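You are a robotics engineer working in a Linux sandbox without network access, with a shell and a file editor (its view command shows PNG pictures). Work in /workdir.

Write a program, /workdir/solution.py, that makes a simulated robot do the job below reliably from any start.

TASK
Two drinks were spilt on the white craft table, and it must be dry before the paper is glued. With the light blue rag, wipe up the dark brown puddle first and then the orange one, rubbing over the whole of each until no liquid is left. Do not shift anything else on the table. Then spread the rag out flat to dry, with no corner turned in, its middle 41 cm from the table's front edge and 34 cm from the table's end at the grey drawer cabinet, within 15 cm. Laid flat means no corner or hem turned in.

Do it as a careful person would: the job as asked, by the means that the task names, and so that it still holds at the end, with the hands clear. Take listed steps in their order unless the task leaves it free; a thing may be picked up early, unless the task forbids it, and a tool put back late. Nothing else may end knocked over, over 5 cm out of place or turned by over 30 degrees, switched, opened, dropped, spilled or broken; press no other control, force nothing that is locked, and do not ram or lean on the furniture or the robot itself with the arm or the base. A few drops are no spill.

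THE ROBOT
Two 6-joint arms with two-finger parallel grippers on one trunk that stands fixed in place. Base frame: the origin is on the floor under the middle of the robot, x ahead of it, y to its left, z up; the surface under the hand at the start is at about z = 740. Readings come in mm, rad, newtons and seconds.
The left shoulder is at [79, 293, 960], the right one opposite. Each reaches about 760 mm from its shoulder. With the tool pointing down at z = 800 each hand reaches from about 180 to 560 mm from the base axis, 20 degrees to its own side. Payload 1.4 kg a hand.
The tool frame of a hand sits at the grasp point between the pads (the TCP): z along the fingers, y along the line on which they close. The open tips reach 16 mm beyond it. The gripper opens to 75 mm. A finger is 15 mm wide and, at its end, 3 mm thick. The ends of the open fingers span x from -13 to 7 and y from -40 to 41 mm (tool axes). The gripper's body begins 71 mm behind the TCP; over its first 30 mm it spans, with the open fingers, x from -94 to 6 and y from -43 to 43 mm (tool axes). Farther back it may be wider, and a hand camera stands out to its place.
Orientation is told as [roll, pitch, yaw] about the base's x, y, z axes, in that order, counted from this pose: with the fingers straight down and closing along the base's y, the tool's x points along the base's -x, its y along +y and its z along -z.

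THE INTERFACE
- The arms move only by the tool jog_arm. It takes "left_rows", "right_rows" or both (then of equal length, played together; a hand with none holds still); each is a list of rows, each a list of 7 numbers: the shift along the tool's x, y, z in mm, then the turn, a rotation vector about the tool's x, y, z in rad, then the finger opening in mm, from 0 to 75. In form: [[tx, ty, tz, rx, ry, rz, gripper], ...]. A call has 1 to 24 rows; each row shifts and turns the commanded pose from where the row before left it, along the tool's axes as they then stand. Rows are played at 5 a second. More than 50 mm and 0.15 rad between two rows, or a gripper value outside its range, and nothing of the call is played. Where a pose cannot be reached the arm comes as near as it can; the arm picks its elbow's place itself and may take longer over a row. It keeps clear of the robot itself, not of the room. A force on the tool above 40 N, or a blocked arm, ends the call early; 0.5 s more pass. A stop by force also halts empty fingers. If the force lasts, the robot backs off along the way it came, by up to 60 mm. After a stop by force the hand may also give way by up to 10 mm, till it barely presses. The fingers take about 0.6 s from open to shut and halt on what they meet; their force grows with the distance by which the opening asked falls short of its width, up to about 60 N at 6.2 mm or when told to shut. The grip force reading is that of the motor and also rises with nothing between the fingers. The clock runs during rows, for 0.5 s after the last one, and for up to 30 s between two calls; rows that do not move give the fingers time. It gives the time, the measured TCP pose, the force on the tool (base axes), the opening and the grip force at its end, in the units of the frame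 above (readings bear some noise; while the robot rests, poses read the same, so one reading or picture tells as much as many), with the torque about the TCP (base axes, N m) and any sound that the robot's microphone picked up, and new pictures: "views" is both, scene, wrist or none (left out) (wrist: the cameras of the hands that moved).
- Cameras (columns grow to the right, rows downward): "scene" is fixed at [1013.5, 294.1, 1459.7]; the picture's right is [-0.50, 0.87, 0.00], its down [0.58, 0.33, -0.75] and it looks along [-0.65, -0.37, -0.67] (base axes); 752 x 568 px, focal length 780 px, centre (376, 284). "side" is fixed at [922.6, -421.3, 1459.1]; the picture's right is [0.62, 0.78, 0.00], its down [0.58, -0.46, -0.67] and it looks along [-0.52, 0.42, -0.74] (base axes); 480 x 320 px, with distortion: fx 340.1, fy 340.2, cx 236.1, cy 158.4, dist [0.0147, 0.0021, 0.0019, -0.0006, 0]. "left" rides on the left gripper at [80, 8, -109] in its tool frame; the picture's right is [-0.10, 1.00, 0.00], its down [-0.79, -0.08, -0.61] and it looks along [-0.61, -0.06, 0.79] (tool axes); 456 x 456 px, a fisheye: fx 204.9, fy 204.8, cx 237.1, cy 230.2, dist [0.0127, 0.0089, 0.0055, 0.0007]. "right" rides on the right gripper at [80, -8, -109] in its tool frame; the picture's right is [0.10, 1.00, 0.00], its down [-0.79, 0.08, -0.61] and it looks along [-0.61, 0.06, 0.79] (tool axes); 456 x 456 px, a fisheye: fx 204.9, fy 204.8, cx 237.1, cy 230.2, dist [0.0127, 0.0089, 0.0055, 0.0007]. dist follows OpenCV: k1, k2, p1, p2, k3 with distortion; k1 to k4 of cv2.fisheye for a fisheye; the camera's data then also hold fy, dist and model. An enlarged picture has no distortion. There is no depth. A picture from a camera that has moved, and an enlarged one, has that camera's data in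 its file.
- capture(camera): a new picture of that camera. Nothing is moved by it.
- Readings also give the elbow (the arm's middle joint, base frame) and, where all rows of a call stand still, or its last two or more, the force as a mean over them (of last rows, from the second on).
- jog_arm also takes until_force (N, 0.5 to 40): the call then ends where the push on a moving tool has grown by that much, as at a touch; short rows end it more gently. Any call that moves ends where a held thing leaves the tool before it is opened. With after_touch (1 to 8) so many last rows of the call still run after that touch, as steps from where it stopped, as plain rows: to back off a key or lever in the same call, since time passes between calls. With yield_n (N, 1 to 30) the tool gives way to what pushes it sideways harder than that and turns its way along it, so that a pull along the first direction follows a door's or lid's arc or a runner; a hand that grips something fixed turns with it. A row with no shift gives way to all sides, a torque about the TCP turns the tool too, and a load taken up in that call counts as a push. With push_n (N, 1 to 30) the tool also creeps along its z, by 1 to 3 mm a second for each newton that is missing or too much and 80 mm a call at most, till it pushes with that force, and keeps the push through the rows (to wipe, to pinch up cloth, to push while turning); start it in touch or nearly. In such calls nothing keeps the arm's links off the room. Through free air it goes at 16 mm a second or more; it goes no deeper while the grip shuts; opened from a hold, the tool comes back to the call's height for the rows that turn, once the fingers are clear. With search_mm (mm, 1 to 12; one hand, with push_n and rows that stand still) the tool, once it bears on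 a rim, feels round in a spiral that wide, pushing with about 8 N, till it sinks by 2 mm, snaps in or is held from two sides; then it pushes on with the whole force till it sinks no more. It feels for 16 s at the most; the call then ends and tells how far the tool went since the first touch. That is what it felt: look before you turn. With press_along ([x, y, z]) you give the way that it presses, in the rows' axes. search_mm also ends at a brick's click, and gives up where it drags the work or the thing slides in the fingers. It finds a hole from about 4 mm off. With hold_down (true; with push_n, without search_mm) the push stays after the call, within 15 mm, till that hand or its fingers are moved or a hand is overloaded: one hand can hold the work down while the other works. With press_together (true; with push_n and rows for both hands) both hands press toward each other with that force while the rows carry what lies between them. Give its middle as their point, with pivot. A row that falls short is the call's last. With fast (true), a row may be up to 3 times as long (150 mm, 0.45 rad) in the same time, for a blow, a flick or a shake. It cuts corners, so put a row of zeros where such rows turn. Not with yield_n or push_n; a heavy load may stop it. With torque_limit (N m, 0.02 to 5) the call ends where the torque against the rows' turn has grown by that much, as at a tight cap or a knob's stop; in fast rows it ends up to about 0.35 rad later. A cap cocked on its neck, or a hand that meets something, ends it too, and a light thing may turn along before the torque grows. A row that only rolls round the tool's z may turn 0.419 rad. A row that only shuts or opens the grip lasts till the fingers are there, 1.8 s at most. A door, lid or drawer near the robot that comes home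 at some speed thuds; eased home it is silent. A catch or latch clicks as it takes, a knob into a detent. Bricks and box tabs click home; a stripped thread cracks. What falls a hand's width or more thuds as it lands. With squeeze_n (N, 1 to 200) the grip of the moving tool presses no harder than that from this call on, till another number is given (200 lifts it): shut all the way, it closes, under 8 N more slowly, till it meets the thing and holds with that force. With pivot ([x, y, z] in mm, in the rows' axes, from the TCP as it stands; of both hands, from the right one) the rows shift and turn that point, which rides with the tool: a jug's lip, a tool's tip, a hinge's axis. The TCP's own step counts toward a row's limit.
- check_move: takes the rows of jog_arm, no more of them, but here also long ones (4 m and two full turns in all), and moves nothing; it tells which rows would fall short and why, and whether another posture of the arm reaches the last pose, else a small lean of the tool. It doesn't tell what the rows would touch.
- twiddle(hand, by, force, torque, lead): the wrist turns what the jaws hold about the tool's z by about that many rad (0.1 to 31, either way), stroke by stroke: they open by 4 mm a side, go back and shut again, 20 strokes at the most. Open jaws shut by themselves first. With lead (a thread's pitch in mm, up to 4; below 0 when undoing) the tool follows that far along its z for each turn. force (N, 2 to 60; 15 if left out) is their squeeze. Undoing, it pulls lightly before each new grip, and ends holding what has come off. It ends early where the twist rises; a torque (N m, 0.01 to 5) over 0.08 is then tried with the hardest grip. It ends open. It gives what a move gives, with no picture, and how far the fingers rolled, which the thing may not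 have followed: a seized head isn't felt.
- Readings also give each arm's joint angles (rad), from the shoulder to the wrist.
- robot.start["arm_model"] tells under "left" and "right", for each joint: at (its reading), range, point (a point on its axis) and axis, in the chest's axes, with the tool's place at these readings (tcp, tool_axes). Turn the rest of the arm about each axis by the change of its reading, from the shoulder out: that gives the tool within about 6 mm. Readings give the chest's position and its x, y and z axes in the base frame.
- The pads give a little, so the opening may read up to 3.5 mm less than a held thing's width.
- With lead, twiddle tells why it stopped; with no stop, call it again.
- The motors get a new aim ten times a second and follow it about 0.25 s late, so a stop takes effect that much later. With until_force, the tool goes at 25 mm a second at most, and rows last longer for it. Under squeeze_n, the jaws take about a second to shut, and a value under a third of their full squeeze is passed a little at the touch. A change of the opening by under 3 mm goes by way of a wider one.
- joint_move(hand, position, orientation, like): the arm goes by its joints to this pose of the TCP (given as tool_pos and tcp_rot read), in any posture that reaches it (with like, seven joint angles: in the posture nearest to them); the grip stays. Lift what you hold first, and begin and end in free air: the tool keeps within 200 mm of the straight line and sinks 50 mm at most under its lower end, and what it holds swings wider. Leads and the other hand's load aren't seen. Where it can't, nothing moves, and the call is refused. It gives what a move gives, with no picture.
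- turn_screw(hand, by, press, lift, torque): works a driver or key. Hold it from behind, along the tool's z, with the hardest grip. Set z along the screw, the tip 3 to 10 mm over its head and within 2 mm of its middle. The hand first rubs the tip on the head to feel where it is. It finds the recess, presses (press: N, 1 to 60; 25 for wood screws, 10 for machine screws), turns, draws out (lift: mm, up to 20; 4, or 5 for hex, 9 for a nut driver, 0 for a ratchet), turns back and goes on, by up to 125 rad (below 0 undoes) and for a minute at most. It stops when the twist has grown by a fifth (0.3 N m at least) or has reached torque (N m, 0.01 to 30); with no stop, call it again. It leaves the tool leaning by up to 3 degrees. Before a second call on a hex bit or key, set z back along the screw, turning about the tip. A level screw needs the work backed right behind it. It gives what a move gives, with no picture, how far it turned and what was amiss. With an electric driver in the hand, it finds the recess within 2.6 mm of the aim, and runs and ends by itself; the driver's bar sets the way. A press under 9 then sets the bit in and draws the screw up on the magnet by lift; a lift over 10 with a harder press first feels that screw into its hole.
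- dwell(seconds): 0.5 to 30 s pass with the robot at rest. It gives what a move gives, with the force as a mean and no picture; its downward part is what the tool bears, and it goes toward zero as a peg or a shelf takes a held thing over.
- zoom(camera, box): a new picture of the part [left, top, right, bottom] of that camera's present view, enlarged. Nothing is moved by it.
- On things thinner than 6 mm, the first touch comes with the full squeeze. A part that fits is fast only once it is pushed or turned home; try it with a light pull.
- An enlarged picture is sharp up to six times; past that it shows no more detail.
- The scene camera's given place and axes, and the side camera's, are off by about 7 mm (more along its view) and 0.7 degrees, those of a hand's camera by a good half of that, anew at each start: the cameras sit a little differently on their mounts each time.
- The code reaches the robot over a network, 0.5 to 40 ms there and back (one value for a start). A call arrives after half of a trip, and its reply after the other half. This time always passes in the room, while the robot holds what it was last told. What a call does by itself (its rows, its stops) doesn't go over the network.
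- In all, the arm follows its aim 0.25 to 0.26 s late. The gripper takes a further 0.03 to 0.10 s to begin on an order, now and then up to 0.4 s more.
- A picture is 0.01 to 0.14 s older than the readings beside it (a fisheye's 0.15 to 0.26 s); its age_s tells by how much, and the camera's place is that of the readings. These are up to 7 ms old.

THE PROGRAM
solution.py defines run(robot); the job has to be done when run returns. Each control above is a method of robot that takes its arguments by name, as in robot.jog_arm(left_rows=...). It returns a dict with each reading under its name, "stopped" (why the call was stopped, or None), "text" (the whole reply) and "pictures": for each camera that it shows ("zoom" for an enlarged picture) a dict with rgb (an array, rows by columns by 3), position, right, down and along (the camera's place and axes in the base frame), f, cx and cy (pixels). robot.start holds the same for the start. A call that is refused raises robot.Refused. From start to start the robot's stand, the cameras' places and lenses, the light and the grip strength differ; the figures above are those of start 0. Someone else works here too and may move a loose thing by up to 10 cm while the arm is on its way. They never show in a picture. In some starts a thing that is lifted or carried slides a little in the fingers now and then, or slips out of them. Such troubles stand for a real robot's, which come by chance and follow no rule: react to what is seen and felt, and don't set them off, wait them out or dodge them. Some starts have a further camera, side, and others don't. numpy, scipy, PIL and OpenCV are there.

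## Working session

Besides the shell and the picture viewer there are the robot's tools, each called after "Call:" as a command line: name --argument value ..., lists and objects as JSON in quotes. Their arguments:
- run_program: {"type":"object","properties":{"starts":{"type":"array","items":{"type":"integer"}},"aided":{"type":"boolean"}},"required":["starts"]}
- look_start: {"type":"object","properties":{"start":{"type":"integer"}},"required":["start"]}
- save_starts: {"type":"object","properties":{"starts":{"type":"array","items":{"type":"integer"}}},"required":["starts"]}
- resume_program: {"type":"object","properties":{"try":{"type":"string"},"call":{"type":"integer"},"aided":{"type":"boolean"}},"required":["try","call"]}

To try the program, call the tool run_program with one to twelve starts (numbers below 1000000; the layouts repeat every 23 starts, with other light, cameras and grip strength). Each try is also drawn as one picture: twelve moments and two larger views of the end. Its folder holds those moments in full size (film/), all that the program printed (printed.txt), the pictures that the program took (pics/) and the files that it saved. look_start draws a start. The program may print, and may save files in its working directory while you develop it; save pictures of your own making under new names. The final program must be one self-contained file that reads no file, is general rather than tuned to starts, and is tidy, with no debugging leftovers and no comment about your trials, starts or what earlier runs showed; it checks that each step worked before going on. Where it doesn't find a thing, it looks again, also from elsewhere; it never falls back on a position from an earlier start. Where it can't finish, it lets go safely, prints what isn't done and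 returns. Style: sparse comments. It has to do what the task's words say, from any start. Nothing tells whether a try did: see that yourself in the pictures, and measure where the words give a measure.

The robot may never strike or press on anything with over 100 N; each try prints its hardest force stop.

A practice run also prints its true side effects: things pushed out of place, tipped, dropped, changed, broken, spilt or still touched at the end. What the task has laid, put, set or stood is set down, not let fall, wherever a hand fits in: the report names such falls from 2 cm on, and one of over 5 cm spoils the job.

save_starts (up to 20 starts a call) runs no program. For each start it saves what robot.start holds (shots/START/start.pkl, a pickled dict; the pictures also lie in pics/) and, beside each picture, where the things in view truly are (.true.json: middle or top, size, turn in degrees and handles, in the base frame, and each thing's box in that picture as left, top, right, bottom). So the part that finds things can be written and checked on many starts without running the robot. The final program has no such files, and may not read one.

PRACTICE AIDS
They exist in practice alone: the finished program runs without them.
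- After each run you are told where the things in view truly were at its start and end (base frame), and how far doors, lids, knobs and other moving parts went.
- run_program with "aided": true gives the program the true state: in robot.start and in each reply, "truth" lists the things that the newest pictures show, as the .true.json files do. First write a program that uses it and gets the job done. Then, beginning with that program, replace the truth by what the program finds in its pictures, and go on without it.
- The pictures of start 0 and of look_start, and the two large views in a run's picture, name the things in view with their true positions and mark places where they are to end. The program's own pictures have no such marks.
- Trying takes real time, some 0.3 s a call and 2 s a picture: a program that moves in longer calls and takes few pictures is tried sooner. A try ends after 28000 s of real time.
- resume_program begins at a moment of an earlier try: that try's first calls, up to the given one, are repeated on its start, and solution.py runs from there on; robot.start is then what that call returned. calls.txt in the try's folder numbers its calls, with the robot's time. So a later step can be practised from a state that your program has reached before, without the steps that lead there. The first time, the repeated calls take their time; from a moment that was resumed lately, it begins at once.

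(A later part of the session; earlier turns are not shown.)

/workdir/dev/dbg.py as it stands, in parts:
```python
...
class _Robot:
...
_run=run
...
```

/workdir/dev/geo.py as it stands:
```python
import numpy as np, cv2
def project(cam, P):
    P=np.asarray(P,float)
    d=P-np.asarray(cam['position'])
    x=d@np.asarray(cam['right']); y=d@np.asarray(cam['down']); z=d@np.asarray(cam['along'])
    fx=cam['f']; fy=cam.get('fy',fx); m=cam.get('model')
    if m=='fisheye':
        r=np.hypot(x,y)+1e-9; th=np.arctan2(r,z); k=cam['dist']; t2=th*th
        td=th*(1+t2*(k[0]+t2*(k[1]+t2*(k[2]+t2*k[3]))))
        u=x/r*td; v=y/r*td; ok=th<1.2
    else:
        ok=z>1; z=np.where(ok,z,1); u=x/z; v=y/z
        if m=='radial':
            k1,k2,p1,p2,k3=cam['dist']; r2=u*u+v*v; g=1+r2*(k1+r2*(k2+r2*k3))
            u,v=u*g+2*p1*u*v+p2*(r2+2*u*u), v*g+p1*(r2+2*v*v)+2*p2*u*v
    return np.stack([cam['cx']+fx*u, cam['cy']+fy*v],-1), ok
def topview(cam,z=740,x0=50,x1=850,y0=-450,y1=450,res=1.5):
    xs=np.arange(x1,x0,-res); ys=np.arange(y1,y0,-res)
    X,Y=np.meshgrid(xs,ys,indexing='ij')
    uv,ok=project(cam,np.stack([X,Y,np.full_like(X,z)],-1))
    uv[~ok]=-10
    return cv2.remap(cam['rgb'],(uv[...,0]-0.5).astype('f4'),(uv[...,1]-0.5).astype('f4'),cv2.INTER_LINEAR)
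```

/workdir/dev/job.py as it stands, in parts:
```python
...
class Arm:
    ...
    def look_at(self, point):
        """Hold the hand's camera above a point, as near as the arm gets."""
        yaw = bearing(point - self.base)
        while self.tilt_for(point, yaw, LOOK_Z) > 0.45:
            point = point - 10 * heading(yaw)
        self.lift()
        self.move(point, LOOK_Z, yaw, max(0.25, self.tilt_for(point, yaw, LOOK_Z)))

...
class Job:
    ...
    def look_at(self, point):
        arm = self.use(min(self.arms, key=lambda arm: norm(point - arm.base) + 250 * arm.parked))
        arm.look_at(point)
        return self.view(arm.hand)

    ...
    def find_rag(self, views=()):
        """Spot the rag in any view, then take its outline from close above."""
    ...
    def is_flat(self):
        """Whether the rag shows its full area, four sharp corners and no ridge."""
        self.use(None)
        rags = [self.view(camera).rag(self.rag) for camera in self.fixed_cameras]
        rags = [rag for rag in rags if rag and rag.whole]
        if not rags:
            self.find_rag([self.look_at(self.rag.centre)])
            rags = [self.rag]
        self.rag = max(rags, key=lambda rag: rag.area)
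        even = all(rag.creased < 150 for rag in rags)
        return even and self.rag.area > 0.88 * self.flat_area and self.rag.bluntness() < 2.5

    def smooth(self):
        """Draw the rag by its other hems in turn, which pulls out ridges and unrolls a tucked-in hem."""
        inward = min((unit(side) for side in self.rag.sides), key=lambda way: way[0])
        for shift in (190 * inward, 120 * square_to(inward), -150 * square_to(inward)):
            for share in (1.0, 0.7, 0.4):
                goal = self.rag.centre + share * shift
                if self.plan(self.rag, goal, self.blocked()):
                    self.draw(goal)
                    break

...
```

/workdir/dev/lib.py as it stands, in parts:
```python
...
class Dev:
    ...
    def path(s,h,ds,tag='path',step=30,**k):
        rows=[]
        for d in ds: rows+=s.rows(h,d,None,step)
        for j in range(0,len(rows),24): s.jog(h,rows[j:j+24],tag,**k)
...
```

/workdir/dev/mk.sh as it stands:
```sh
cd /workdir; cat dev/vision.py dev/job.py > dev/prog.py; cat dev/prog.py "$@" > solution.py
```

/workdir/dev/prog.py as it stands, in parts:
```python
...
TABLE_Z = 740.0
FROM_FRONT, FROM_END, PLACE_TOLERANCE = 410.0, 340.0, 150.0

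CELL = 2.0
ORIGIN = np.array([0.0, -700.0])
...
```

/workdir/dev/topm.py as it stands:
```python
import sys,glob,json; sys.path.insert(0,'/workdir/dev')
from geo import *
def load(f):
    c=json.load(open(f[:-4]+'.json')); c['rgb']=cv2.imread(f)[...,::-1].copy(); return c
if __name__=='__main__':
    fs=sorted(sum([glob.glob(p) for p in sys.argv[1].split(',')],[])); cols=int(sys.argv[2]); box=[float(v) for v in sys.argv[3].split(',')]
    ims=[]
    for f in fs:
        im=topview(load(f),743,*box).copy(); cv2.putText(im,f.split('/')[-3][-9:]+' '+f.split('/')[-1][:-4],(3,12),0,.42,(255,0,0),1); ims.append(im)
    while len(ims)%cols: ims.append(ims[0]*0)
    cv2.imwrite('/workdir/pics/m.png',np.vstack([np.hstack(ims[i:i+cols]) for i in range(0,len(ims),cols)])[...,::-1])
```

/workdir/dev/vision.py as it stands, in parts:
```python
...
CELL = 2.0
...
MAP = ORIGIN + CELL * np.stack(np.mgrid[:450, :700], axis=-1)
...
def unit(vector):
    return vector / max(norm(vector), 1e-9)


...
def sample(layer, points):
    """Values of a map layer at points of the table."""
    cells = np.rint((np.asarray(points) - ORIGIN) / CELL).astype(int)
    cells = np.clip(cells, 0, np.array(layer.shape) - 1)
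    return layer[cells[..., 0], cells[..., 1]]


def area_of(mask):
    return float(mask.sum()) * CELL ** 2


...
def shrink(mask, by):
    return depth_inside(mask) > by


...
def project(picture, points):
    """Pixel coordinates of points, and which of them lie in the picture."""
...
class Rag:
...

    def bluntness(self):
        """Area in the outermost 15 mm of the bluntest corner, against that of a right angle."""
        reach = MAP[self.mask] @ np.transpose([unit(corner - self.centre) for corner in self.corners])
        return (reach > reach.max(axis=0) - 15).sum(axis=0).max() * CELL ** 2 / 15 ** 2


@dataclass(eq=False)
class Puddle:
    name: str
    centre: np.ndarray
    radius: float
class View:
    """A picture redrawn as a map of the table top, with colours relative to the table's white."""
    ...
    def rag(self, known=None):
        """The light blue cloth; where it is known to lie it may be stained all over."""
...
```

```bash
cd /workdir && cat dev/t7.py; echo ------; cat dev/t6.py; echo -----; ls runs | tail -30
```

```text
import sys,glob,re; sys.path.insert(0,'dev')
from vision import *
from topm import load
from multiprocessing import Pool
def one(d):
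    if 'Both' not in open(d+'/printed.txt').read(): return None
    l=[x for x in open(d+'/log.txt') if '   true' in x][-1]
    m=re.search(r'true \[(.*?)\] top (\S+) sides \[(.*?)\]',l); c=np.array(m[1].split(','),float)[:2]
    z=sorted(glob.glob(d+'/pics/*zoom.png'))[-1]; o=[]
    for cam in('scene','side'):
        f=sorted(glob.glob(d+f'/pics/*{cam}.png'))[-1]
        r=f>z and View(load(f)).rag(Rag(np.array([[-75,-75],[75,-75],[75,75],[-75,75.]])+c,None,True,0,165))
        o.append((int(r.creased),round(r.area/100)) if r else None)
    return float(m[2]),min(float(x) for x in m[3].split()),o,d[5:]
R=[x for x in Pool(2).map(one,sum([glob.glob(p) for p in sys.argv[1].split(',')],[])) if x]
R.sort(key=lambda r:-r[0])
for r in R:
    if r[0]>747 or any(o and o[0]>60 for o in r[2]): print(r)
print(len(R))
------
import sys,glob; sys.path.insert(0,'dev')
from vision import *
from topm import load
for d in sorted(sum([glob.glob(p) for p in sys.argv[1].split(',')],[])):
    fs=sorted(glob.glob(d+'/pics/*scene.png')+glob.glob(d+'/pics/*side.png'))
    first=[f for f in fs if f.split('/')[-1].startswith('000')]
    h=[f for f in sorted(glob.glob(d+'/pics/*left.png')) if not f.split('/')[-1].startswith('000')][0]
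    r0=[View(load(f)).rag() for f in first+[h]]
    print(d[5:],'start',[(round(r.area/100),r.whole) if r else None for r in r0],end=' ')
    z=sorted(glob.glob(d+'/pics/*zoom.png'))[-1]
    for f in [f for f in fs if f>z]:
        known=Rag(np.array([[-75,-75],[75,-75],[75,75],[-75,75.]])+[545,10],None,True,0,165)
        r=View(load(f)).rag(known)
        print('|',f.split('/')[-1][:7],*( (round(r.area/100),'b%.1f'%r.bluntness(),int(r.creased),'W'*r.whole) if r else ('-',)),end=' ')
    print()
-----
022_start118
022_start119
022_start31008
022_start5000
022_start5001
022_start6
023_start1
023_start10
023_start110
023_start116
023_start118
023_start31005
023_start31008
023_start5001
023_start5003
023_start5004
023_start5007
023_start7
024_start42001
024_start42002
024_start42003
024_start42004
024_start42005
024_start42006
024_start42007
024_start42008
024_start42009
024_start42010
024_start42011
024_start42012
```

```bash
cd /workdir && cat > dev/t9.py <<'EOF'
import sys,glob,re,os; sys.path.insert(0,'dev')
from vision import *
from topm import load
from multiprocessing import Pool
def one(d):
    top=None; c=np.array([545,10.])
    if os.path.exists(d+'/log.txt'):
        if 'Both' not in open(d+'/printed.txt').read(): return None
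        ls=[x for x in open(d+'/log.txt') if '   true' in x]
        if not ls: return None
        m=re.search(r'true \[(.*?)\] top (\S+) sides \[(.*?)\]',ls[-1]); c=np.array(m[1].split(','),float)[:2]; top=float(m[2])
    zs=sorted(glob.glob(d+'/pics/*zoom.png'))
    if not zs: return None
    z=zs[-1]; o=[]
    for cam in('scene','side'):
        f=sorted(glob.glob(d+f'/pics/*{cam}.png'))[-1]
        if f<z: o.append(None); continue
        v=View(load(f))
        r=v.rag(Rag(np.array([[-75,-75],[75,-75],[75,75],[-75,75.]])+c,None,True,0,165))
        o.append([int(area_of(shrink(r.mask,m)&~v.even)) for m in (10,12,14,16)]+['W'*r.whole] if r else None)
    return top or 0,o,d[5:]
R=[x for x in Pool(4).map(one,sum([glob.glob(p) for p in sys.argv[1].split(',')],[])) if x]
R.sort(key=lambda r:-r[0])
for r in R:
    if r[0]>749 or any(o and o[0]>60 for o in r[1]): print(r)
print(len(R))
EOF
time python3 dev/t9.py 'runs/01[5689]*,runs/02[0234]*'
```

```text
(759.0, [[296, 240, 216, 188, 'W'], [456, 388, 320, 252, 'W']], '022_start31008')
(756.0, [[40, 36, 32, 8, 'W'], [188, 72, 28, 20, 'W']], '020_start31005')
(756.0, [[208, 144, 104, 84, 'W'], [28, 20, 12, 4, 'W']], '022_start5001')
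(751.0, [[16, 16, 16, 16, 'W'], [12, 12, 4, 0, 'W']], '020_start110')
(751.0, [[0, 0, 0, 0, 'W'], [88, 28, 0, 0, 'W']], '022_start118')
(751.0, [[72, 28, 0, 0, 'W'], [36, 0, 0, 0, 'W']], '023_start5001')
(750.0, [[0, 0, 0, 0, 'W'], [16, 0, 0, 0, '']], '016_start103')
(750.0, [[0, 0, 0, 0, 'W'], [12, 0, 0, 0, 'W']], '023_start7')
(749.0, [[0, 0, 0, 0, 'W'], [88, 0, 0, 0, 'W']], '020_start106')
(747.0, [[0, 0, 0, 0, 'W'], [76, 12, 0, 0, 'W']], '023_start31005')
(746.0, [[0, 0, 0, 0, 'W'], [1452, 1192, 964, 788, '']], '023_start5004')
(745.0, [[0, 0, 0, 0, 'W'], [100, 0, 0, 0, 'W']], '015_start12')
(745.0, [[0, 0, 0, 0, 'W'], [116, 4, 0, 0, 'W']], '018_start12')
(0, [[0, 0, 0, 0, 'W'], [84, 12, 0, 0, 'W']], '019_start31011')
(0, [[0, 0, 0, 0, 'W'], [216, 84, 32, 0, 'W']], '019_start31003')
(0, [[0, 0, 0, 0, 'W'], [268, 56, 0, 0, 'W']], '024_start42004')
(0, [[104, 36, 0, 0, 'W'], [0, 0, 0, 0, 'W']], '024_start42005')
(0, [[24, 0, 0, 0, 'W'], [76, 0, 0, 0, 'W']], '024_start42008')
(0, [[0, 0, 0, 0, 'W'], [68, 0, 0, 0, 'W']], '024_start42001')
87
real	0m22.222s
user	0m39.677s
sys	0m3.182s
```

```bash
cd /workdir && sed -i 's/creased = area_of(shrink(cloth, 10) \& ~self.even)/creased = area_of(shrink(cloth, 14) \& ~self.even)/' dev/vision.py && sed -i 's/all(rag.creased < 150 for rag in rags)/all(rag.creased < 70 for rag in rags)/' dev/job.py && sh dev/mk.sh && diff solution.py dev/clean_024.py; python3 dev/t6.py 'runs/024*,runs/019*'; cat dev/ends2.py; ls runs/024_start42002 runs/024_start42002/film
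```

```text
250c250
<         creased = area_of(shrink(cloth, 14) & ~self.even)
---
>         creased = area_of(shrink(cloth, 10) & ~self.even)
765c765
<         even = all(rag.creased < 70 for rag in rags)
---
>         even = all(rag.creased < 150 for rag in rags)
019_start31001 start [(231, True), (235, True), (221, True)] | 157_sce 220 b1.6 0 W | 158_sid 223 b1.8 0 W 
019_start31002 start [(233, False), (235, True), (239, True)] | 156_sce 218 b1.7 0 W | 157_sid 226 b2.0 0 W 
019_start31003 start [(206, False), (233, True), (264, True)] | 154_sce 221 b1.8 0 W | 155_sid 224 b1.7 32 W 
019_start31004 start [(221, False), (236, True), (259, True)] | 175_sce 226 b1.7 0 W | 176_sid 225 b2.0 0 W 
019_start31005 start [(198, False), (233, True), (254, True)] | 161_sce 214 b1.7 0 W | 162_sid 223 b1.8 0 W 
019_start31006 start [(220, False), (240, True), (244, True)] | 157_sce 229 b1.6 0 W | 158_sid 229 b1.9 0 W 
019_start31007 start [(233, True), (240, True), (240, True)] | 177_sce 225 b1.7 0 W | 178_sid 232 b2.0 0 W 
019_start31008 start [(235, True), (208, False), (265, True)] | 155_sce 226 b1.9 0 W | 156_sid 226 b2.0 0 W | 192_sce 217 b1.8 0 W | 193_sid 215 b2.2 0 W | 245_sce 223 b1.9 0 W | 246_sid 220 b1.8 0 W 
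019_start31009 start [(238, True), (235, True), (241, True)] | 156_sce 226 b1.9 0 W | 157_sid 227 b1.9 0 W 
019_start31010 start [(235, True), (217, False), (237, True)] | 169_sce 221 b1.6 0 W | 170_sid 221 b1.9 0 W 
019_start31011 start [(239, True), (226, False), (247, True)] | 157_sce 227 b2.2 0 W | 158_sid 226 b1.9 0 W 
019_start31012 start [(249, True), (238, True), (244, True)] | 156_sce 232 b1.8 0 W | 157_sid 223 b1.7 0 W 
024_start42001 start [(236, True), (241, True), (216, True)] | 177_sce 222 b1.6 0 W | 178_sid 228 b1.7 0 W 
024_start42002 start [(237, True), (244, True), (262, True)] | 162_sce 222 b3.0 0 W | 163_sid 235 b2.0 0 W 
024_start42003 start [(212, False), (203, False), (241, True)] | 157_sce 222 b1.6 0 W | 158_sid 218 b2.1 0  
024_start42004 start [(234, True), (236, True), (227, True)] | 170_sce 226 b1.9 0 W | 171_sid 225 b1.9 0 W | 172_sce 226 b1.9 0 W | 173_sid 225 b2.0 0 W | 226_sce 226 b1.8 0 W | 227_sid 225 b1.8 0 W | 228_sce 226 b1.9 0 W | 229_sid 224 b1.8 0 W | 280_sce 223 b1.8 0 W | 281_sid 223 b2.0 0 W | 282_sce 223 b1.8 0 W | 283_sid 222 b1.9 0 W | 334_sce 221 b1.7 0 W | 335_sid 221 b1.9 0 W | 336_sce 221 b1.7 0 W | 337_sid 222 b2.0 0 W 
024_start42005 start [(238, False), (243, True), (242, True)] | 165_sce 232 b1.9 0 W | 166_sid 222 b1.8 0 W 
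024_start42006 start [(219, False), (236, True), (256, True)] | 167_sce 224 b1.7 0 W | 168_sid 225 b1.9 0 W 
024_start42007 start [(239, True), (212, False), (236, True)] | 184_sce 220 b1.6 0 W | 185_sid 223 b1.8 0 W 
024_start42008 start [(223, False), (236, True), (242, True)] | 172_sce 220 b1.6 0 W | 173_sid 224 b1.9 0 W 
024_start42009 start [(166, False), (241, True), (238, True)] | 160_sce 209 b1.9 0 W | 161_sid 222 b1.8 0 W 
024_start42010 start [(214, False), (231, True), (235, True)] | 169_sce 216 b1.8 0 W | 170_sid 223 b1.5 0 W 
024_start42011 start [(220, True), (220, False), (235, True)] | 163_sce 216 b2.0 0 W | 164_sid 226 b1.8 0 W 
024_start42012 start [(245, True), (221, False), (228, True)] | 167_sce 233 b2.5 0 W | 168_sid 232 b1.7 0 W | 169_sce 233 b2.3 0 W | 170_sid 232 b1.7 0 W | 240_sce 230 b1.5 0 W | 241_sid 221 b1.7 0 W 
import sys,glob; sys.path.insert(0,'dev')
from vision import *
from topm import load
ims=[]
for d in sorted(sum([glob.glob(p) for p in sys.argv[1].split(',')],[])):
    k=int(sys.argv[3]) if len(sys.argv)>3 else -1
    f=sorted(glob.glob(d+'/pics/*scene.png'))[k]; p=load(f); v=View(p)
    known=Rag(np.array([[-75,-75],[75,-75],[75,75],[-75,75.]])+[545,-10],None,True,0,170)
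    r=v.rag(known); r0=View(load(sorted(glob.glob(d+'/pics/*scene.png'))[0])).rag()
    print(d[5:],f[-13:],'area ratio %.2f'%(r.area/r0.area) if r0 else None,'sides',np.linalg.norm(r.sides,axis=1)[:2].round(),'blunt %.2f'%r.bluntness(),'creased',r.creased,r.whole)
    g=np.stack(np.meshgrid(np.arange(115,-115,-.62),np.arange(115,-115,-.62),indexing='ij'),-1)+r.centre
    c,rr,s=project(p,np.dstack([g,np.full(g.shape[:2],743)]))
    im=cv2.remap(p['rgb'],c,rr,cv2.INTER_CUBIC); cv2.putText(im,d.split('/')[-1]+' '+f.split('/')[-1],(3,12),0,.42,(255,0,0),1); ims.append(im)
cols=int(sys.argv[2])
while len(ims)%cols: ims.append(ims[0]*0)
cv2.imwrite('/workdir/pics/m.png',np.vstack([np.hstack(ims[i:i+cols]) for i in range(0,len(ims),cols)])[...,::-1])
runs/024_start42002:
calls.txt
film
film.png
pics
printed.txt
solution.py

runs/024_start42002/film:
00_0s.png
01_17s.png
02_31s.png
03_49s.png
04_68s.png
05_79s.png
06_97s.png
07_109s.png
08_130s.png
09_156s.png
10_166s.png
11_182s.png
```

```bash
cd /workdir && python3 - <<'EOF'
import cv2, numpy as np
a=cv2.imread('runs/024_start42002/pics/162_scene.png'); b=cv2.imread('runs/024_start42002/pics/163_side.png')
b=cv2.resize(b,None,fx=a.shape[0]/b.shape[0],fy=a.shape[0]/b.shape[0],interpolation=cv2.INTER_CUBIC)
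cv2.imwrite('pics/m.png',np.hstack([a,b]))
EOF
```

```text
(no output)
```

View /workdir/pics/m.png

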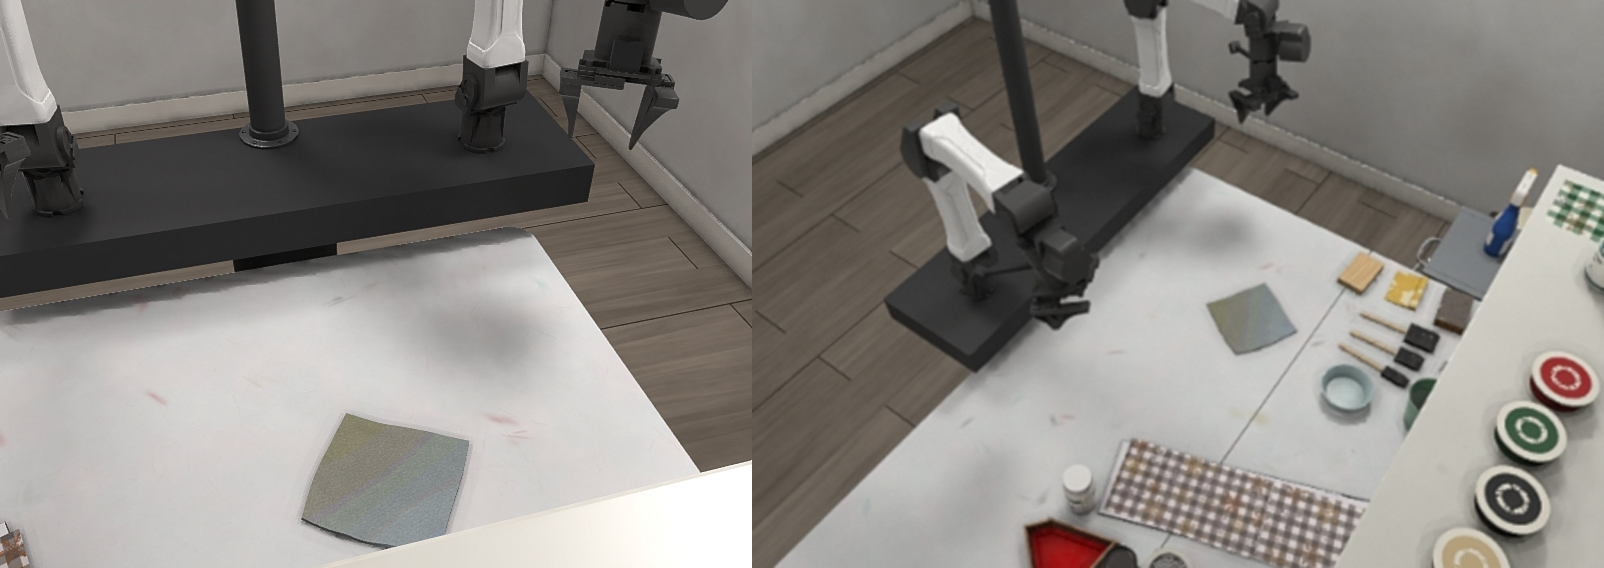

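```bash
cd /workdir && cat > dev/t10.py <<'EOF'
import sys,glob,re,os; sys.path.insert(0,'dev')
from vision import *
from topm import load
from multiprocessing import Pool
def one(d):
    fs=sorted(glob.glob(d+'/pics/*scene.png'))
    hs=[f for f in sorted(glob.glob(d+'/pics/*left.png')+glob.glob(d+'/pics/*right.png')) if f<fs[-1]]
    known=Rag(np.array([[-75,-75],[75,-75],[75,75],[-75,75.]])+[545,10],None,True,0,165)
    o=[]
    for f in (hs[-1],fs[-1]):
        r=View(load(f)).rag(known)
        o.append((f.split('/')[-1][:7],round(r.area/100),round(r.bluntness(),1),int(r.creased),r.whole) if r else None)
    return d[5:],o
for r in Pool(4).map(one,sorted(sum([glob.glob(p) for p in sys.argv[1].split(',')],[]))): print(*r)
EOF
python3 dev/t10.py 'runs/024*,runs/023*,runs/019*'; grep -l "look_at" runs/02[23]*/log.txt | head -3; python3 - <<'EOF'
import cv2, numpy as np
a=cv2.imread('/workdir/runs/024_start42012/pics/167_scene.png'); b=cv2.imread('/workdir/runs/024_start42012/pics/168_side.png')
b=cv2.resize(b,None,fx=a.shape[0]/b.shape[0],fy=a.shape[0]/b.shape[0],interpolation=cv2.INTER_CUBIC)
cv2.imwrite('/workdir/pics/m.png',np.hstack([a,b]))
EOF
```

```text
019_start31001 [('153_rig', 259, np.float64(1.4), 1456, False), ('157_sce', 220, np.float64(1.6), 0, True)]
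019_start31002 [('153_rig', 281, np.float64(2.0), 2308, False), ('156_sce', 218, np.float64(1.7), 0, True)]
019_start31003 [('150_rig', 292, np.float64(2.1), 1452, False), ('154_sce', 221, np.float64(1.8), 0, True)]
019_start31004 [('172_rig', 241, np.float64(1.7), 1852, False), ('175_sce', 226, np.float64(1.7), 0, True)]
019_start31005 [('157_rig', 294, np.float64(1.9), 2268, False), ('161_sce', 214, np.float64(1.7), 0, True)]
019_start31006 [('153_rig', 245, np.float64(2.0), 1952, False), ('157_sce', 229, np.float64(1.6), 0, True)]
019_start31007 [('173_rig', 230, np.float64(2.0), 1116, False), ('177_sce', 225, np.float64(1.7), 0, True)]
019_start31008 [('242_lef', 305, np.float64(1.8), 1800, False), ('245_sce', 223, np.float64(1.9), 0, True)]
019_start31009 [('153_rig', 254, np.float64(2.0), 1900, False), ('156_sce', 226, np.float64(1.9), 0, True)]
019_start31010 [('166_rig', 209, np.float64(1.7), 1128, False), ('169_sce', 221, np.float64(1.6), 0, True)]
019_start31011 [('153_rig', 282, np.float64(2.0), 896, False), ('157_sce', 227, np.float64(2.2), 0, True)]
019_start31012 [('153_rig', 252, np.float64(1.7), 1292, False), ('156_sce', 232, np.float64(1.8), 0, True)]
023_start1 [('188_lef', 264, np.float64(1.8), 1204, False), ('192_sce', 229, np.float64(1.9), 0, True)]
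023_start10 [('207_lef', 263, np.float64(1.7), 1912, False), ('210_sce', 226, np.float64(2.1), 0, True)]
023_start110 [('191_rig', 252, np.float64(1.8), 1372, False), ('194_sce', 221, np.float64(1.6), 0, True)]
023_start116 [('193_lef', 282, np.float64(1.9), 1292, False), ('196_sce', 228, np.float64(2.0), 0, True)]
023_start118 [('204_rig', 256, np.float64(2.0), 984, False), ('208_sce', 221, np.float64(1.6), 0, True)]
023_start31005 [('209_lef', 262, np.float64(2.0), 996, False), ('212_sce', 217, np.float64(1.8), 0, True)]
023_start31008 [('206_rig', 286, np.float64(2.1), 1360, False), ('209_sce', 223, np.float64(1.7), 0, True)]
023_start5001 [('200_lef', 241, np.float64(1.6), 2296, False), ('203_sce', 220, np.float64(2.0), 0, True)]
023_start5003 [('184_rig', 268, np.float64(2.6), 2296, False), ('188_sce', 216, np.float64(1.8), 0, True)]
023_start5004 [('167_rig', 248, np.float64(1.9), 840, False), ('171_sce', 226, np.float64(1.9), 0, True)]
023_start5007 [('168_rig', 248, np.float64(1.8), 1600, False), ('172_sce', 233, np.float64(1.7), 0, True)]
023_start7 [('187_lef', 261, np.float64(2.6), 4136, False), ('191_sce', 217, np.float64(1.9), 0, True)]
024_start42001 [('174_rig', 234, np.float64(1.7), 1120, False), ('177_sce', 222, np.float64(1.6), 0, True)]
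024_start42002 [('159_lef', 294, np.float64(2.0), 1532, False), ('162_sce', 222, np.float64(3.0), 0, True)]
024_start42003 [('154_rig', 256, np.float64(2.4), 1756, False), ('157_sce', 222, np.float64(1.6), 0, True)]
024_start42004 [('331_rig', 221, np.float64(1.6), 1328, False), ('336_sce', 221, np.float64(1.7), 0, True)]
024_start42005 [('162_lef', 286, np.float64(1.8), 2456, False), ('165_sce', 232, np.float64(1.9), 0, True)]
024_start42006 [('163_rig', 227, np.float64(1.8), 1152, False), ('167_sce', 224, np.float64(1.7), 0, True)]
024_start42007 [('180_rig', 218, np.float64(1.5), 860, False), ('184_sce', 220, np.float64(1.6), 0, True)]
024_start42008 [('169_lef', 249, np.float64(2.0), 1864, False), ('172_sce', 220, np.float64(1.6), 0, True)]
024_start42009 [('158_rig', 237, np.float64(2.1), 124, True), ('160_sce', 209, np.float64(1.9), 0, True)]
024_start42010 [('165_rig', 234, np.float64(1.8), 1444, False), ('169_sce', 216, np.float64(1.8), 0, True)]
024_start42011 [('160_rig', 225, np.float64(1.9), 1232, False), ('163_sce', 216, np.float64(2.0), 0, True)]
024_start42012 [('236_rig', 277, np.float64(1.8), 1772, False), ('240_sce', 230, np.float64(1.5), 0, True)]
```

View /workdir/pics/m.png

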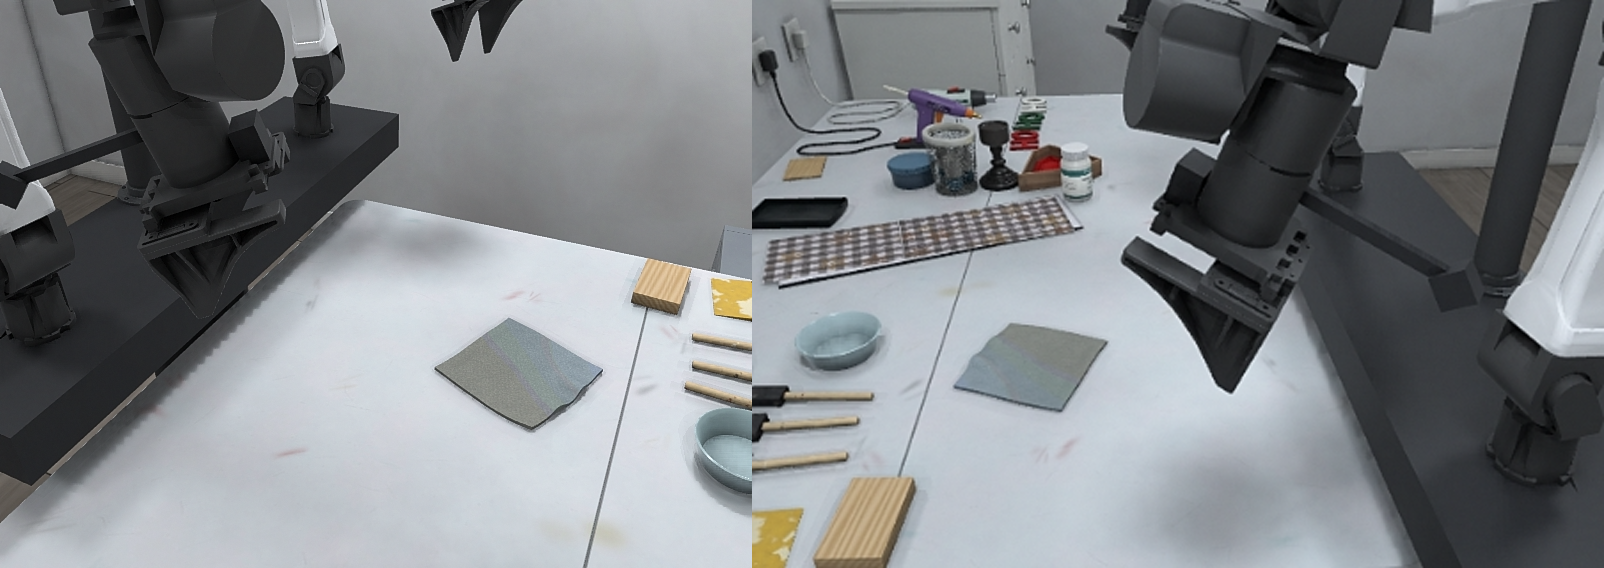

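```bash
cd /workdir && python3 - <<'EOF'
p='dev/vision.py'; s=open(p).read()
s=s.replace("creased = area_of(shrink(cloth, 14) & ~self.even)","creased = area_of(shrink(cloth & ~self.hidden, 14) & ~self.even)")
old=s[s.index("    def bluntness(self):"):s.index("@dataclass(eq=False)")]
new='''    def bluntness(self):
        """Area in the outermost 15 mm of the bluntest corner, against that of a right angle."""
        reach = MAP[self.mask] @ np.transpose([unit(corner - self.centre) for corner in self.corners])
        return (reach > reach.max(axis=0) - 15).sum(axis=0).max() * CELL ** 2 / 15 ** 2

    def corners_out(self):
        return self.bluntness() < 2.5


'''
s=s.replace(old,new); open(p,'w').write(s)
p='dev/job.py'; s=open(p).read()
old=s[s.index("        if not rags:\n            self.find_rag([self.look_at(self.rag.centre)])"):s.index("    def smooth(self):")]
new='''        if not any(rag.corners_out() for rag in rags):
            self.find_rag([self.look_at(self.rag.centre)])
            rags.append(self.rag)
        self.rag = max(rags, key=lambda rag: rag.area)
        even = all(rag.creased < 70 for rag in rags)
        return even and any(rag.corners_out() for rag in rags) and self.rag.area > 0.88 * self.flat_area

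'''
s=s.replace(old,new); open(p,'w').write(s)
EOF
python3 dev/t10.py 'runs/024*,runs/023*' | cut -c1-150; cat dev/var.py; echo ----; cat dev/var2.py; echo ----; cat dev/dbg.py
```

```text
023_start1 [('188_lef', 264, np.float64(1.8), 1204, False), ('192_sce', 229, np.float64(1.9), 0, True)]
023_start10 [('207_lef', 263, np.float64(1.7), 1912, False), ('210_sce', 226, np.float64(2.1), 0, True)]
023_start110 [('191_rig', 252, np.float64(1.8), 1372, False), ('194_sce', 221, np.float64(1.6), 0, True)]
023_start116 [('193_lef', 282, np.float64(1.9), 1292, False), ('196_sce', 228, np.float64(2.0), 0, True)]
023_start118 [('204_rig', 256, np.float64(2.0), 984, False), ('208_sce', 221, np.float64(1.6), 0, True)]
023_start31005 [('209_lef', 262, np.float64(2.0), 996, False), ('212_sce', 217, np.float64(1.8), 0, True)]
023_start31008 [('206_rig', 286, np.float64(2.1), 1360, False), ('209_sce', 223, np.float64(1.7), 0, True)]
023_start5001 [('200_lef', 241, np.float64(1.6), 2280, False), ('203_sce', 220, np.float64(2.0), 0, True)]
023_start5003 [('184_rig', 268, np.float64(2.6), 2296, False), ('188_sce', 216, np.float64(1.8), 0, True)]
023_start5004 [('167_rig', 248, np.float64(1.9), 840, False), ('171_sce', 226, np.float64(1.9), 0, True)]
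023_start5007 [('168_rig', 248, np.float64(1.8), 1600, False), ('172_sce', 233, np.float64(1.7), 0, True)]
023_start7 [('187_lef', 261, np.float64(2.6), 2656, False), ('191_sce', 217, np.float64(1.9), 0, True)]
024_start42001 [('174_rig', 234, np.float64(1.7), 1120, False), ('177_sce', 222, np.float64(1.6), 0, True)]
024_start42002 [('159_lef', 294, np.float64(2.0), 1532, False), ('162_sce', 222, np.float64(3.0), 0, True)]
024_start42003 [('154_rig', 256, np.float64(2.4), 1756, False), ('157_sce', 222, np.float64(1.6), 0, True)]
024_start42004 [('331_rig', 221, np.float64(1.6), 1328, False), ('336_sce', 221, np.float64(1.7), 0, True)]
024_start42005 [('162_lef', 286, np.float64(1.8), 2412, False), ('165_sce', 232, np.float64(1.9), 0, True)]
024_start42006 [('163_rig', 227, np.float64(1.8), 1152, False), ('167_sce', 224, np.float64(1.7), 0, True)]
024_start42007 [('180_rig', 218, np.float64(1.5), 860, False), ('184_sce', 220, np.float64(1.6), 0, True)]
024_start42008 [('169_lef', 249, np.float64(2.0), 1856, False), ('172_sce', 220, np.float64(1.6), 0, True)]
024_start42009 [('158_rig', 237, np.float64(2.1), 124, True), ('160_sce', 209, np.float64(1.9), 0, True)]
024_start42010 [('165_rig', 234, np.float64(1.8), 1444, False), ('169_sce', 216, np.float64(1.8), 0, True)]
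024_start42011 [('160_rig', 225, np.float64(1.9), 1232, False), ('163_sce', 216, np.float64(2.0), 0, True)]
024_start42012 [('236_rig', 277, np.float64(1.8), 1772, False), ('240_sce', 230, np.float64(1.5), 0, True)]

_survey=Job.survey
def _sv(s):
    _survey(s)
    h=int(abs(s.robot.start['left_tool_pos'][0])*10); old=s.rag
    d=np.array([(-70,-60),(0,-100),(55,-80),(-100,0),(45,5),(-50,0)][h//2%6],float)
    log('DISPLACE',d, s.fixed_cameras); s.draw(old.centre+d); s.look_at(old.centre); s.rag=old; log('---- belief reset')
Job.survey=_sv
def run(robot):
    r=_Robot(robot)
    if int(abs(r.start['left_tool_pos'][0])*10)%2:
        r.start=dict(r.start); r.start['pictures']={k:v for k,v in r.start['pictures'].items() if k!='side'}
    _run(r)
----

_wipe=Job.wipe
def _wp(s):
    _wipe(s); a=area_of(s.free); s.look_again(); log('free',a/100,area_of(s.free)/100)
Job.wipe=_wp
----


# ---- debug wrappers (dev only)
import functools, time, traceback
_log=open('log.txt','w'); _state={}
def log(*a): print(*a,file=_log,flush=True)
def _f(v):
    if isinstance(v,np.ndarray) and v.dtype==bool: return f'mask{v.sum()*4}'
    if isinstance(v,np.ndarray): return str(v.round(0).astype(int).tolist()) if v.size<9 else '..'
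    if isinstance(v,Rag): return f"Rag c={v.centre.round()} s={np.linalg.norm(v.sides,axis=1)[:2].round()} a={np.degrees(wrap(bearing(v.sides[0]),np.pi/2)):.0f} A={v.mask.sum()*4/100:.0f} b={v.bluntness():.2f} cr={v.creased:.0f} {'W' if v.whole else ''}"
    if isinstance(v,Stroke): return f"{v.arm.hand} yaw={v.yaw:.2f} grip={v.grip.round()} shift={v.shift.round()} e={v.effort:.2f}"
    if isinstance(v,Pass): return f"Pass end={v.end.round()} w={v.weave:.0f} e={v.effort:.2f}"
    if isinstance(v,Puddle): return v.name
    if isinstance(v,(list,tuple)): return '['+','.join(_f(x) for x in v[:3])+']'
    if isinstance(v,View): return 'view'
    if isinstance(v,float): return f'{v:.3g}'
    return str(v)
def _wrap(cls,name,after=None):
    fn=getattr(cls,name)
    @functools.wraps(fn)
    def w(self,*a,**k):
        r=fn(self,*a,**k)
        log(f"{_state.get('t',0):6.1f} {name}({','.join(_f(x) for x in a)}) -> {_f(r)}", after(self) if after else '')
        return r
    setattr(cls,name,w)
for _n in('draw','find_rag','is_flat'): _wrap(Job,_n,lambda s:_f(s.rag))
for _n in('take_hold','draw_beside','smooth','look_again'): _wrap(Job,_n)
_wrap(Job,'leftover'); 
_wrap(Job,'survey',lambda s:f"place={s.place.round()} {[(p.name,p.centre.round(),round(p.radius)) for p in s.puddles]} flat={s.flat_area/100:.0f} longest={s.rag.longest:.0f}")
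_wrap(Arm,'slide',lambda s:f"pose={s.pose()[:3].round()} {s.pose()[3:].round(2)}")
_wrap(Arm,'level',lambda s:f'lean={s.lean.round(3)}')
_wrap(Arm,'press',lambda s:f'z={s.aim[2]:.0f} missed={len(s.missed)}')
class _Robot:
    def __init__(s,r): s._r=r; s.start=r.start; s.Refused=r.Refused
    def __getattr__(s,n):
        fn=getattr(s._r,n)
        def w(**k):
            r=fn(**k); _state['t']=r.get('clock',_state.get('t',0))
            if r.get('stopped'): log('STOPPED',r['stopped'][:150])
            if 'out of reach' in r['text']: log('REACH',[x for x in r['text'].split('\n') if 'out of reach' in x][0][:170])
            for t in r.get('truth') or []:
                if 'rag' in t['name'] and n=='capture':
                    k=np.array(t['corners']); m=f"          true {t['centre']} top {t['top_z']} sides {np.linalg.norm(k-np.roll(k,1,0),axis=1).round()} z {k[:,2]}"
                    if m!=_state.get('m'): log(m); _state['m']=m
            return r
        return w
_run=run
def run(robot): _run(_Robot(robot))
```

```bash
cd /workdir && cat > dev/t11.py <<'EOF'
import sys,glob; sys.path.insert(0,'dev')
from vision import *
from topm import load
ims=[]
for f in sys.argv[1:]:
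    f=glob.glob(f)[0]; p=load(f); v=View(p)
    known=Rag(np.array([[-75,-75],[75,-75],[75,75],[-75,75.]])+[545,10],None,True,0,165)
    r=v.rag(known) or v.rag()
    g=np.stack(np.meshgrid(np.arange(115,-115,-.9),np.arange(115,-115,-.9),indexing='ij'),-1)+r.centre
    c,rr,s=project(p,np.dstack([g,np.full(g.shape[:2],743)]))
    im=cv2.remap(p['rgb'],c,rr,cv2.INTER_CUBIC); o=im.copy()
    o[sample(v.hidden,g)]=(0,0,255); o[sample(shrink(r.mask&~v.hidden,14)&~v.even,g)]=(255,0,0)
    cv2.putText(im,f[5:].replace('/pics',''),(3,12),0,.36,(255,0,0),1); ims.append(np.vstack([im,o])); print(f,r.creased,r.bluntness(),r.whole,r.area)
cv2.imwrite('/workdir/pics/m.png',np.hstack(ims)[...,::-1])
EOF
ls runs/024_start42001/pics | head -14 | tr '\n' ' '; python3 dev/t11.py 'runs/024_start42001/pics/174_rig*.png' 'runs/024_start42002/pics/159_lef*.png' 'runs/024_start42009/pics/158_rig*.png' 'runs/024_start42001/pics/00[1-9]_left.png' 'runs/024_start42002/pics/00[1-9]_left.png'
```

```text
000_left.json 000_left.png 000_right.json 000_right.png 000_scene.json 000_scene.png 000_side.json 000_side.png 004_left.json 004_left.png 006_left.json 006_left.png 012_left.json 012_left.png runs/024_start42001/pics/174_right.png 1120.0 1.7066666666666668 False 23360.0
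runs/024_start42002/pics/159_left.png 1532.0 1.991111111111111 False 29380.0
runs/024_start42009/pics/158_right.png 124.0 2.08 True 23680.0
runs/024_start42001/pics/004_left.png 12.0 1.7066666666666668 True 21604.0
runs/024_start42002/pics/004_left.png 16.0 1.8666666666666667 True 26180.0
```

View /workdir/pics/m.png

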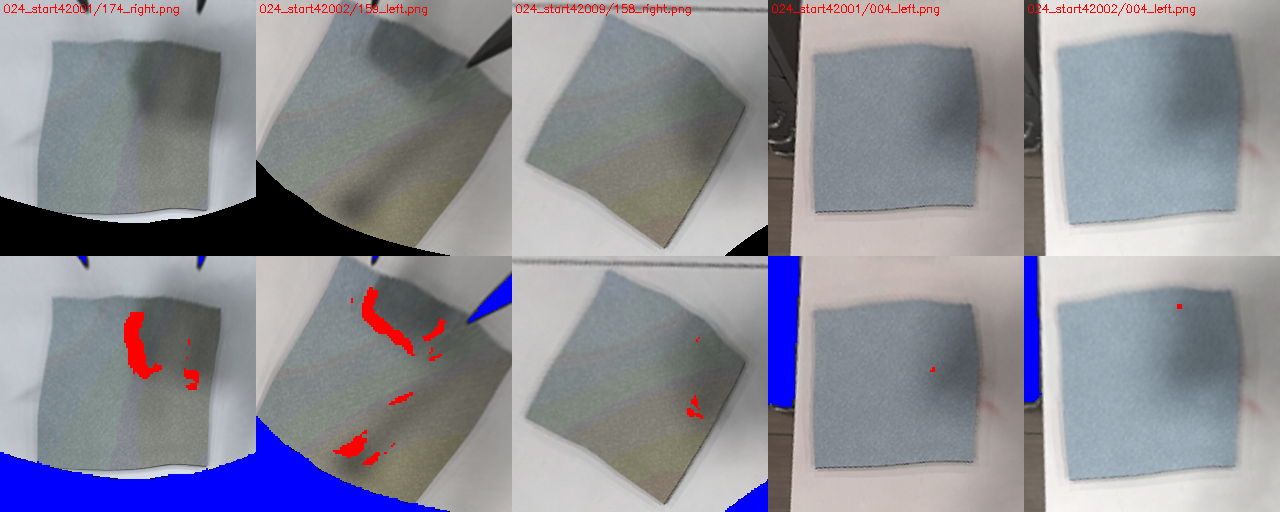

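```bash
cd /workdir && python3 - <<'EOF'
p='dev/vision.py'; s=open(p).read()
s=s.replace("creased = area_of(shrink(cloth & ~self.hidden, 14) & ~self.even)","creased = area_of(shrink(cloth, 14) & ~self.even)")
old=s[s.index("    def bluntness(self):"):s.index("@dataclass(eq=False)")]
new='''    def bluntness(self):
        """Area in the outermost 15 mm of the bluntest corner, against that of a right angle."""
        reach = MAP[self.mask] @ np.transpose([unit(corner - self.centre) for corner in self.corners])
        return (reach > reach.max(axis=0) - 15).sum(axis=0).max() * CELL ** 2 / 15 ** 2


'''
s=s.replace(old,new); open(p,'w').write(s)
p='dev/job.py'; s=open(p).read()
old=s[s.index("        if not any(rag.corners_out() for rag in rags):"):s.index("    def smooth(self):")]
new='''        even = all(rag.creased < 70 for rag in rags)
        sharp = any(rag.bluntness() < MAX_BLUNTNESS for rag in rags)
        if not sharp:
            self.find_rag([self.look_at(self.rag.centre)])
            rags.append(self.rag)
            even = even and self.rag.creased < 500  # the hand's own shadow adds to it
            sharp = self.rag.bluntness() < MAX_BLUNTNESS
        self.rag = max(rags, key=lambda rag: rag.area)
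        return even and sharp and self.rag.area > 0.88 * self.flat_area

'''
s=s.replace(old,new); open(p,'w').write(s)
p='dev/vision.py'; s=open(p).read()
s=s.replace("FROM_FRONT, FROM_END, PLACE_TOLERANCE = 410.0, 340.0, 150.0\n","FROM_FRONT, FROM_END, PLACE_TOLERANCE = 410.0, 340.0, 150.0\nMAX_BLUNTNESS = 2.5\n")
open(p,'w').write(s)
EOF
cat > dev/var3.py <<'EOF'

def run(robot):
    r=_Robot(robot)
    r.start=dict(r.start); r.start['pictures']={k:v for k,v in r.start['pictures'].items() if k!='side'}
    _run(r)
EOF
sh dev/mk.sh dev/dbg.py dev/var3.py; diff dev/prog.py dev/clean_024.py
```

```text
18d17
< MAX_BLUNTNESS = 2.5
251c250
<         creased = area_of(shrink(cloth, 14) & ~self.even)
---
>         creased = area_of(shrink(cloth, 10) & ~self.even)
762,764c761
<         even = all(rag.creased < 70 for rag in rags)
<         sharp = any(rag.bluntness() < MAX_BLUNTNESS for rag in rags)
<         if not sharp:
---
>         if not rags:
766,768c763
<             rags.append(self.rag)
<             even = even and self.rag.creased < 500  # the hand's own shadow adds to it
<             sharp = self.rag.bluntness() < MAX_BLUNTNESS
---
>             rags = [self.rag]
770c765,766
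<         return even and sharp and self.rag.area > 0.88 * self.flat_area
---
>         even = all(rag.creased < 150 for rag in rags)
>         return even and self.rag.area > 0.88 * self.flat_area and self.rag.bluntness() < 2.5
```

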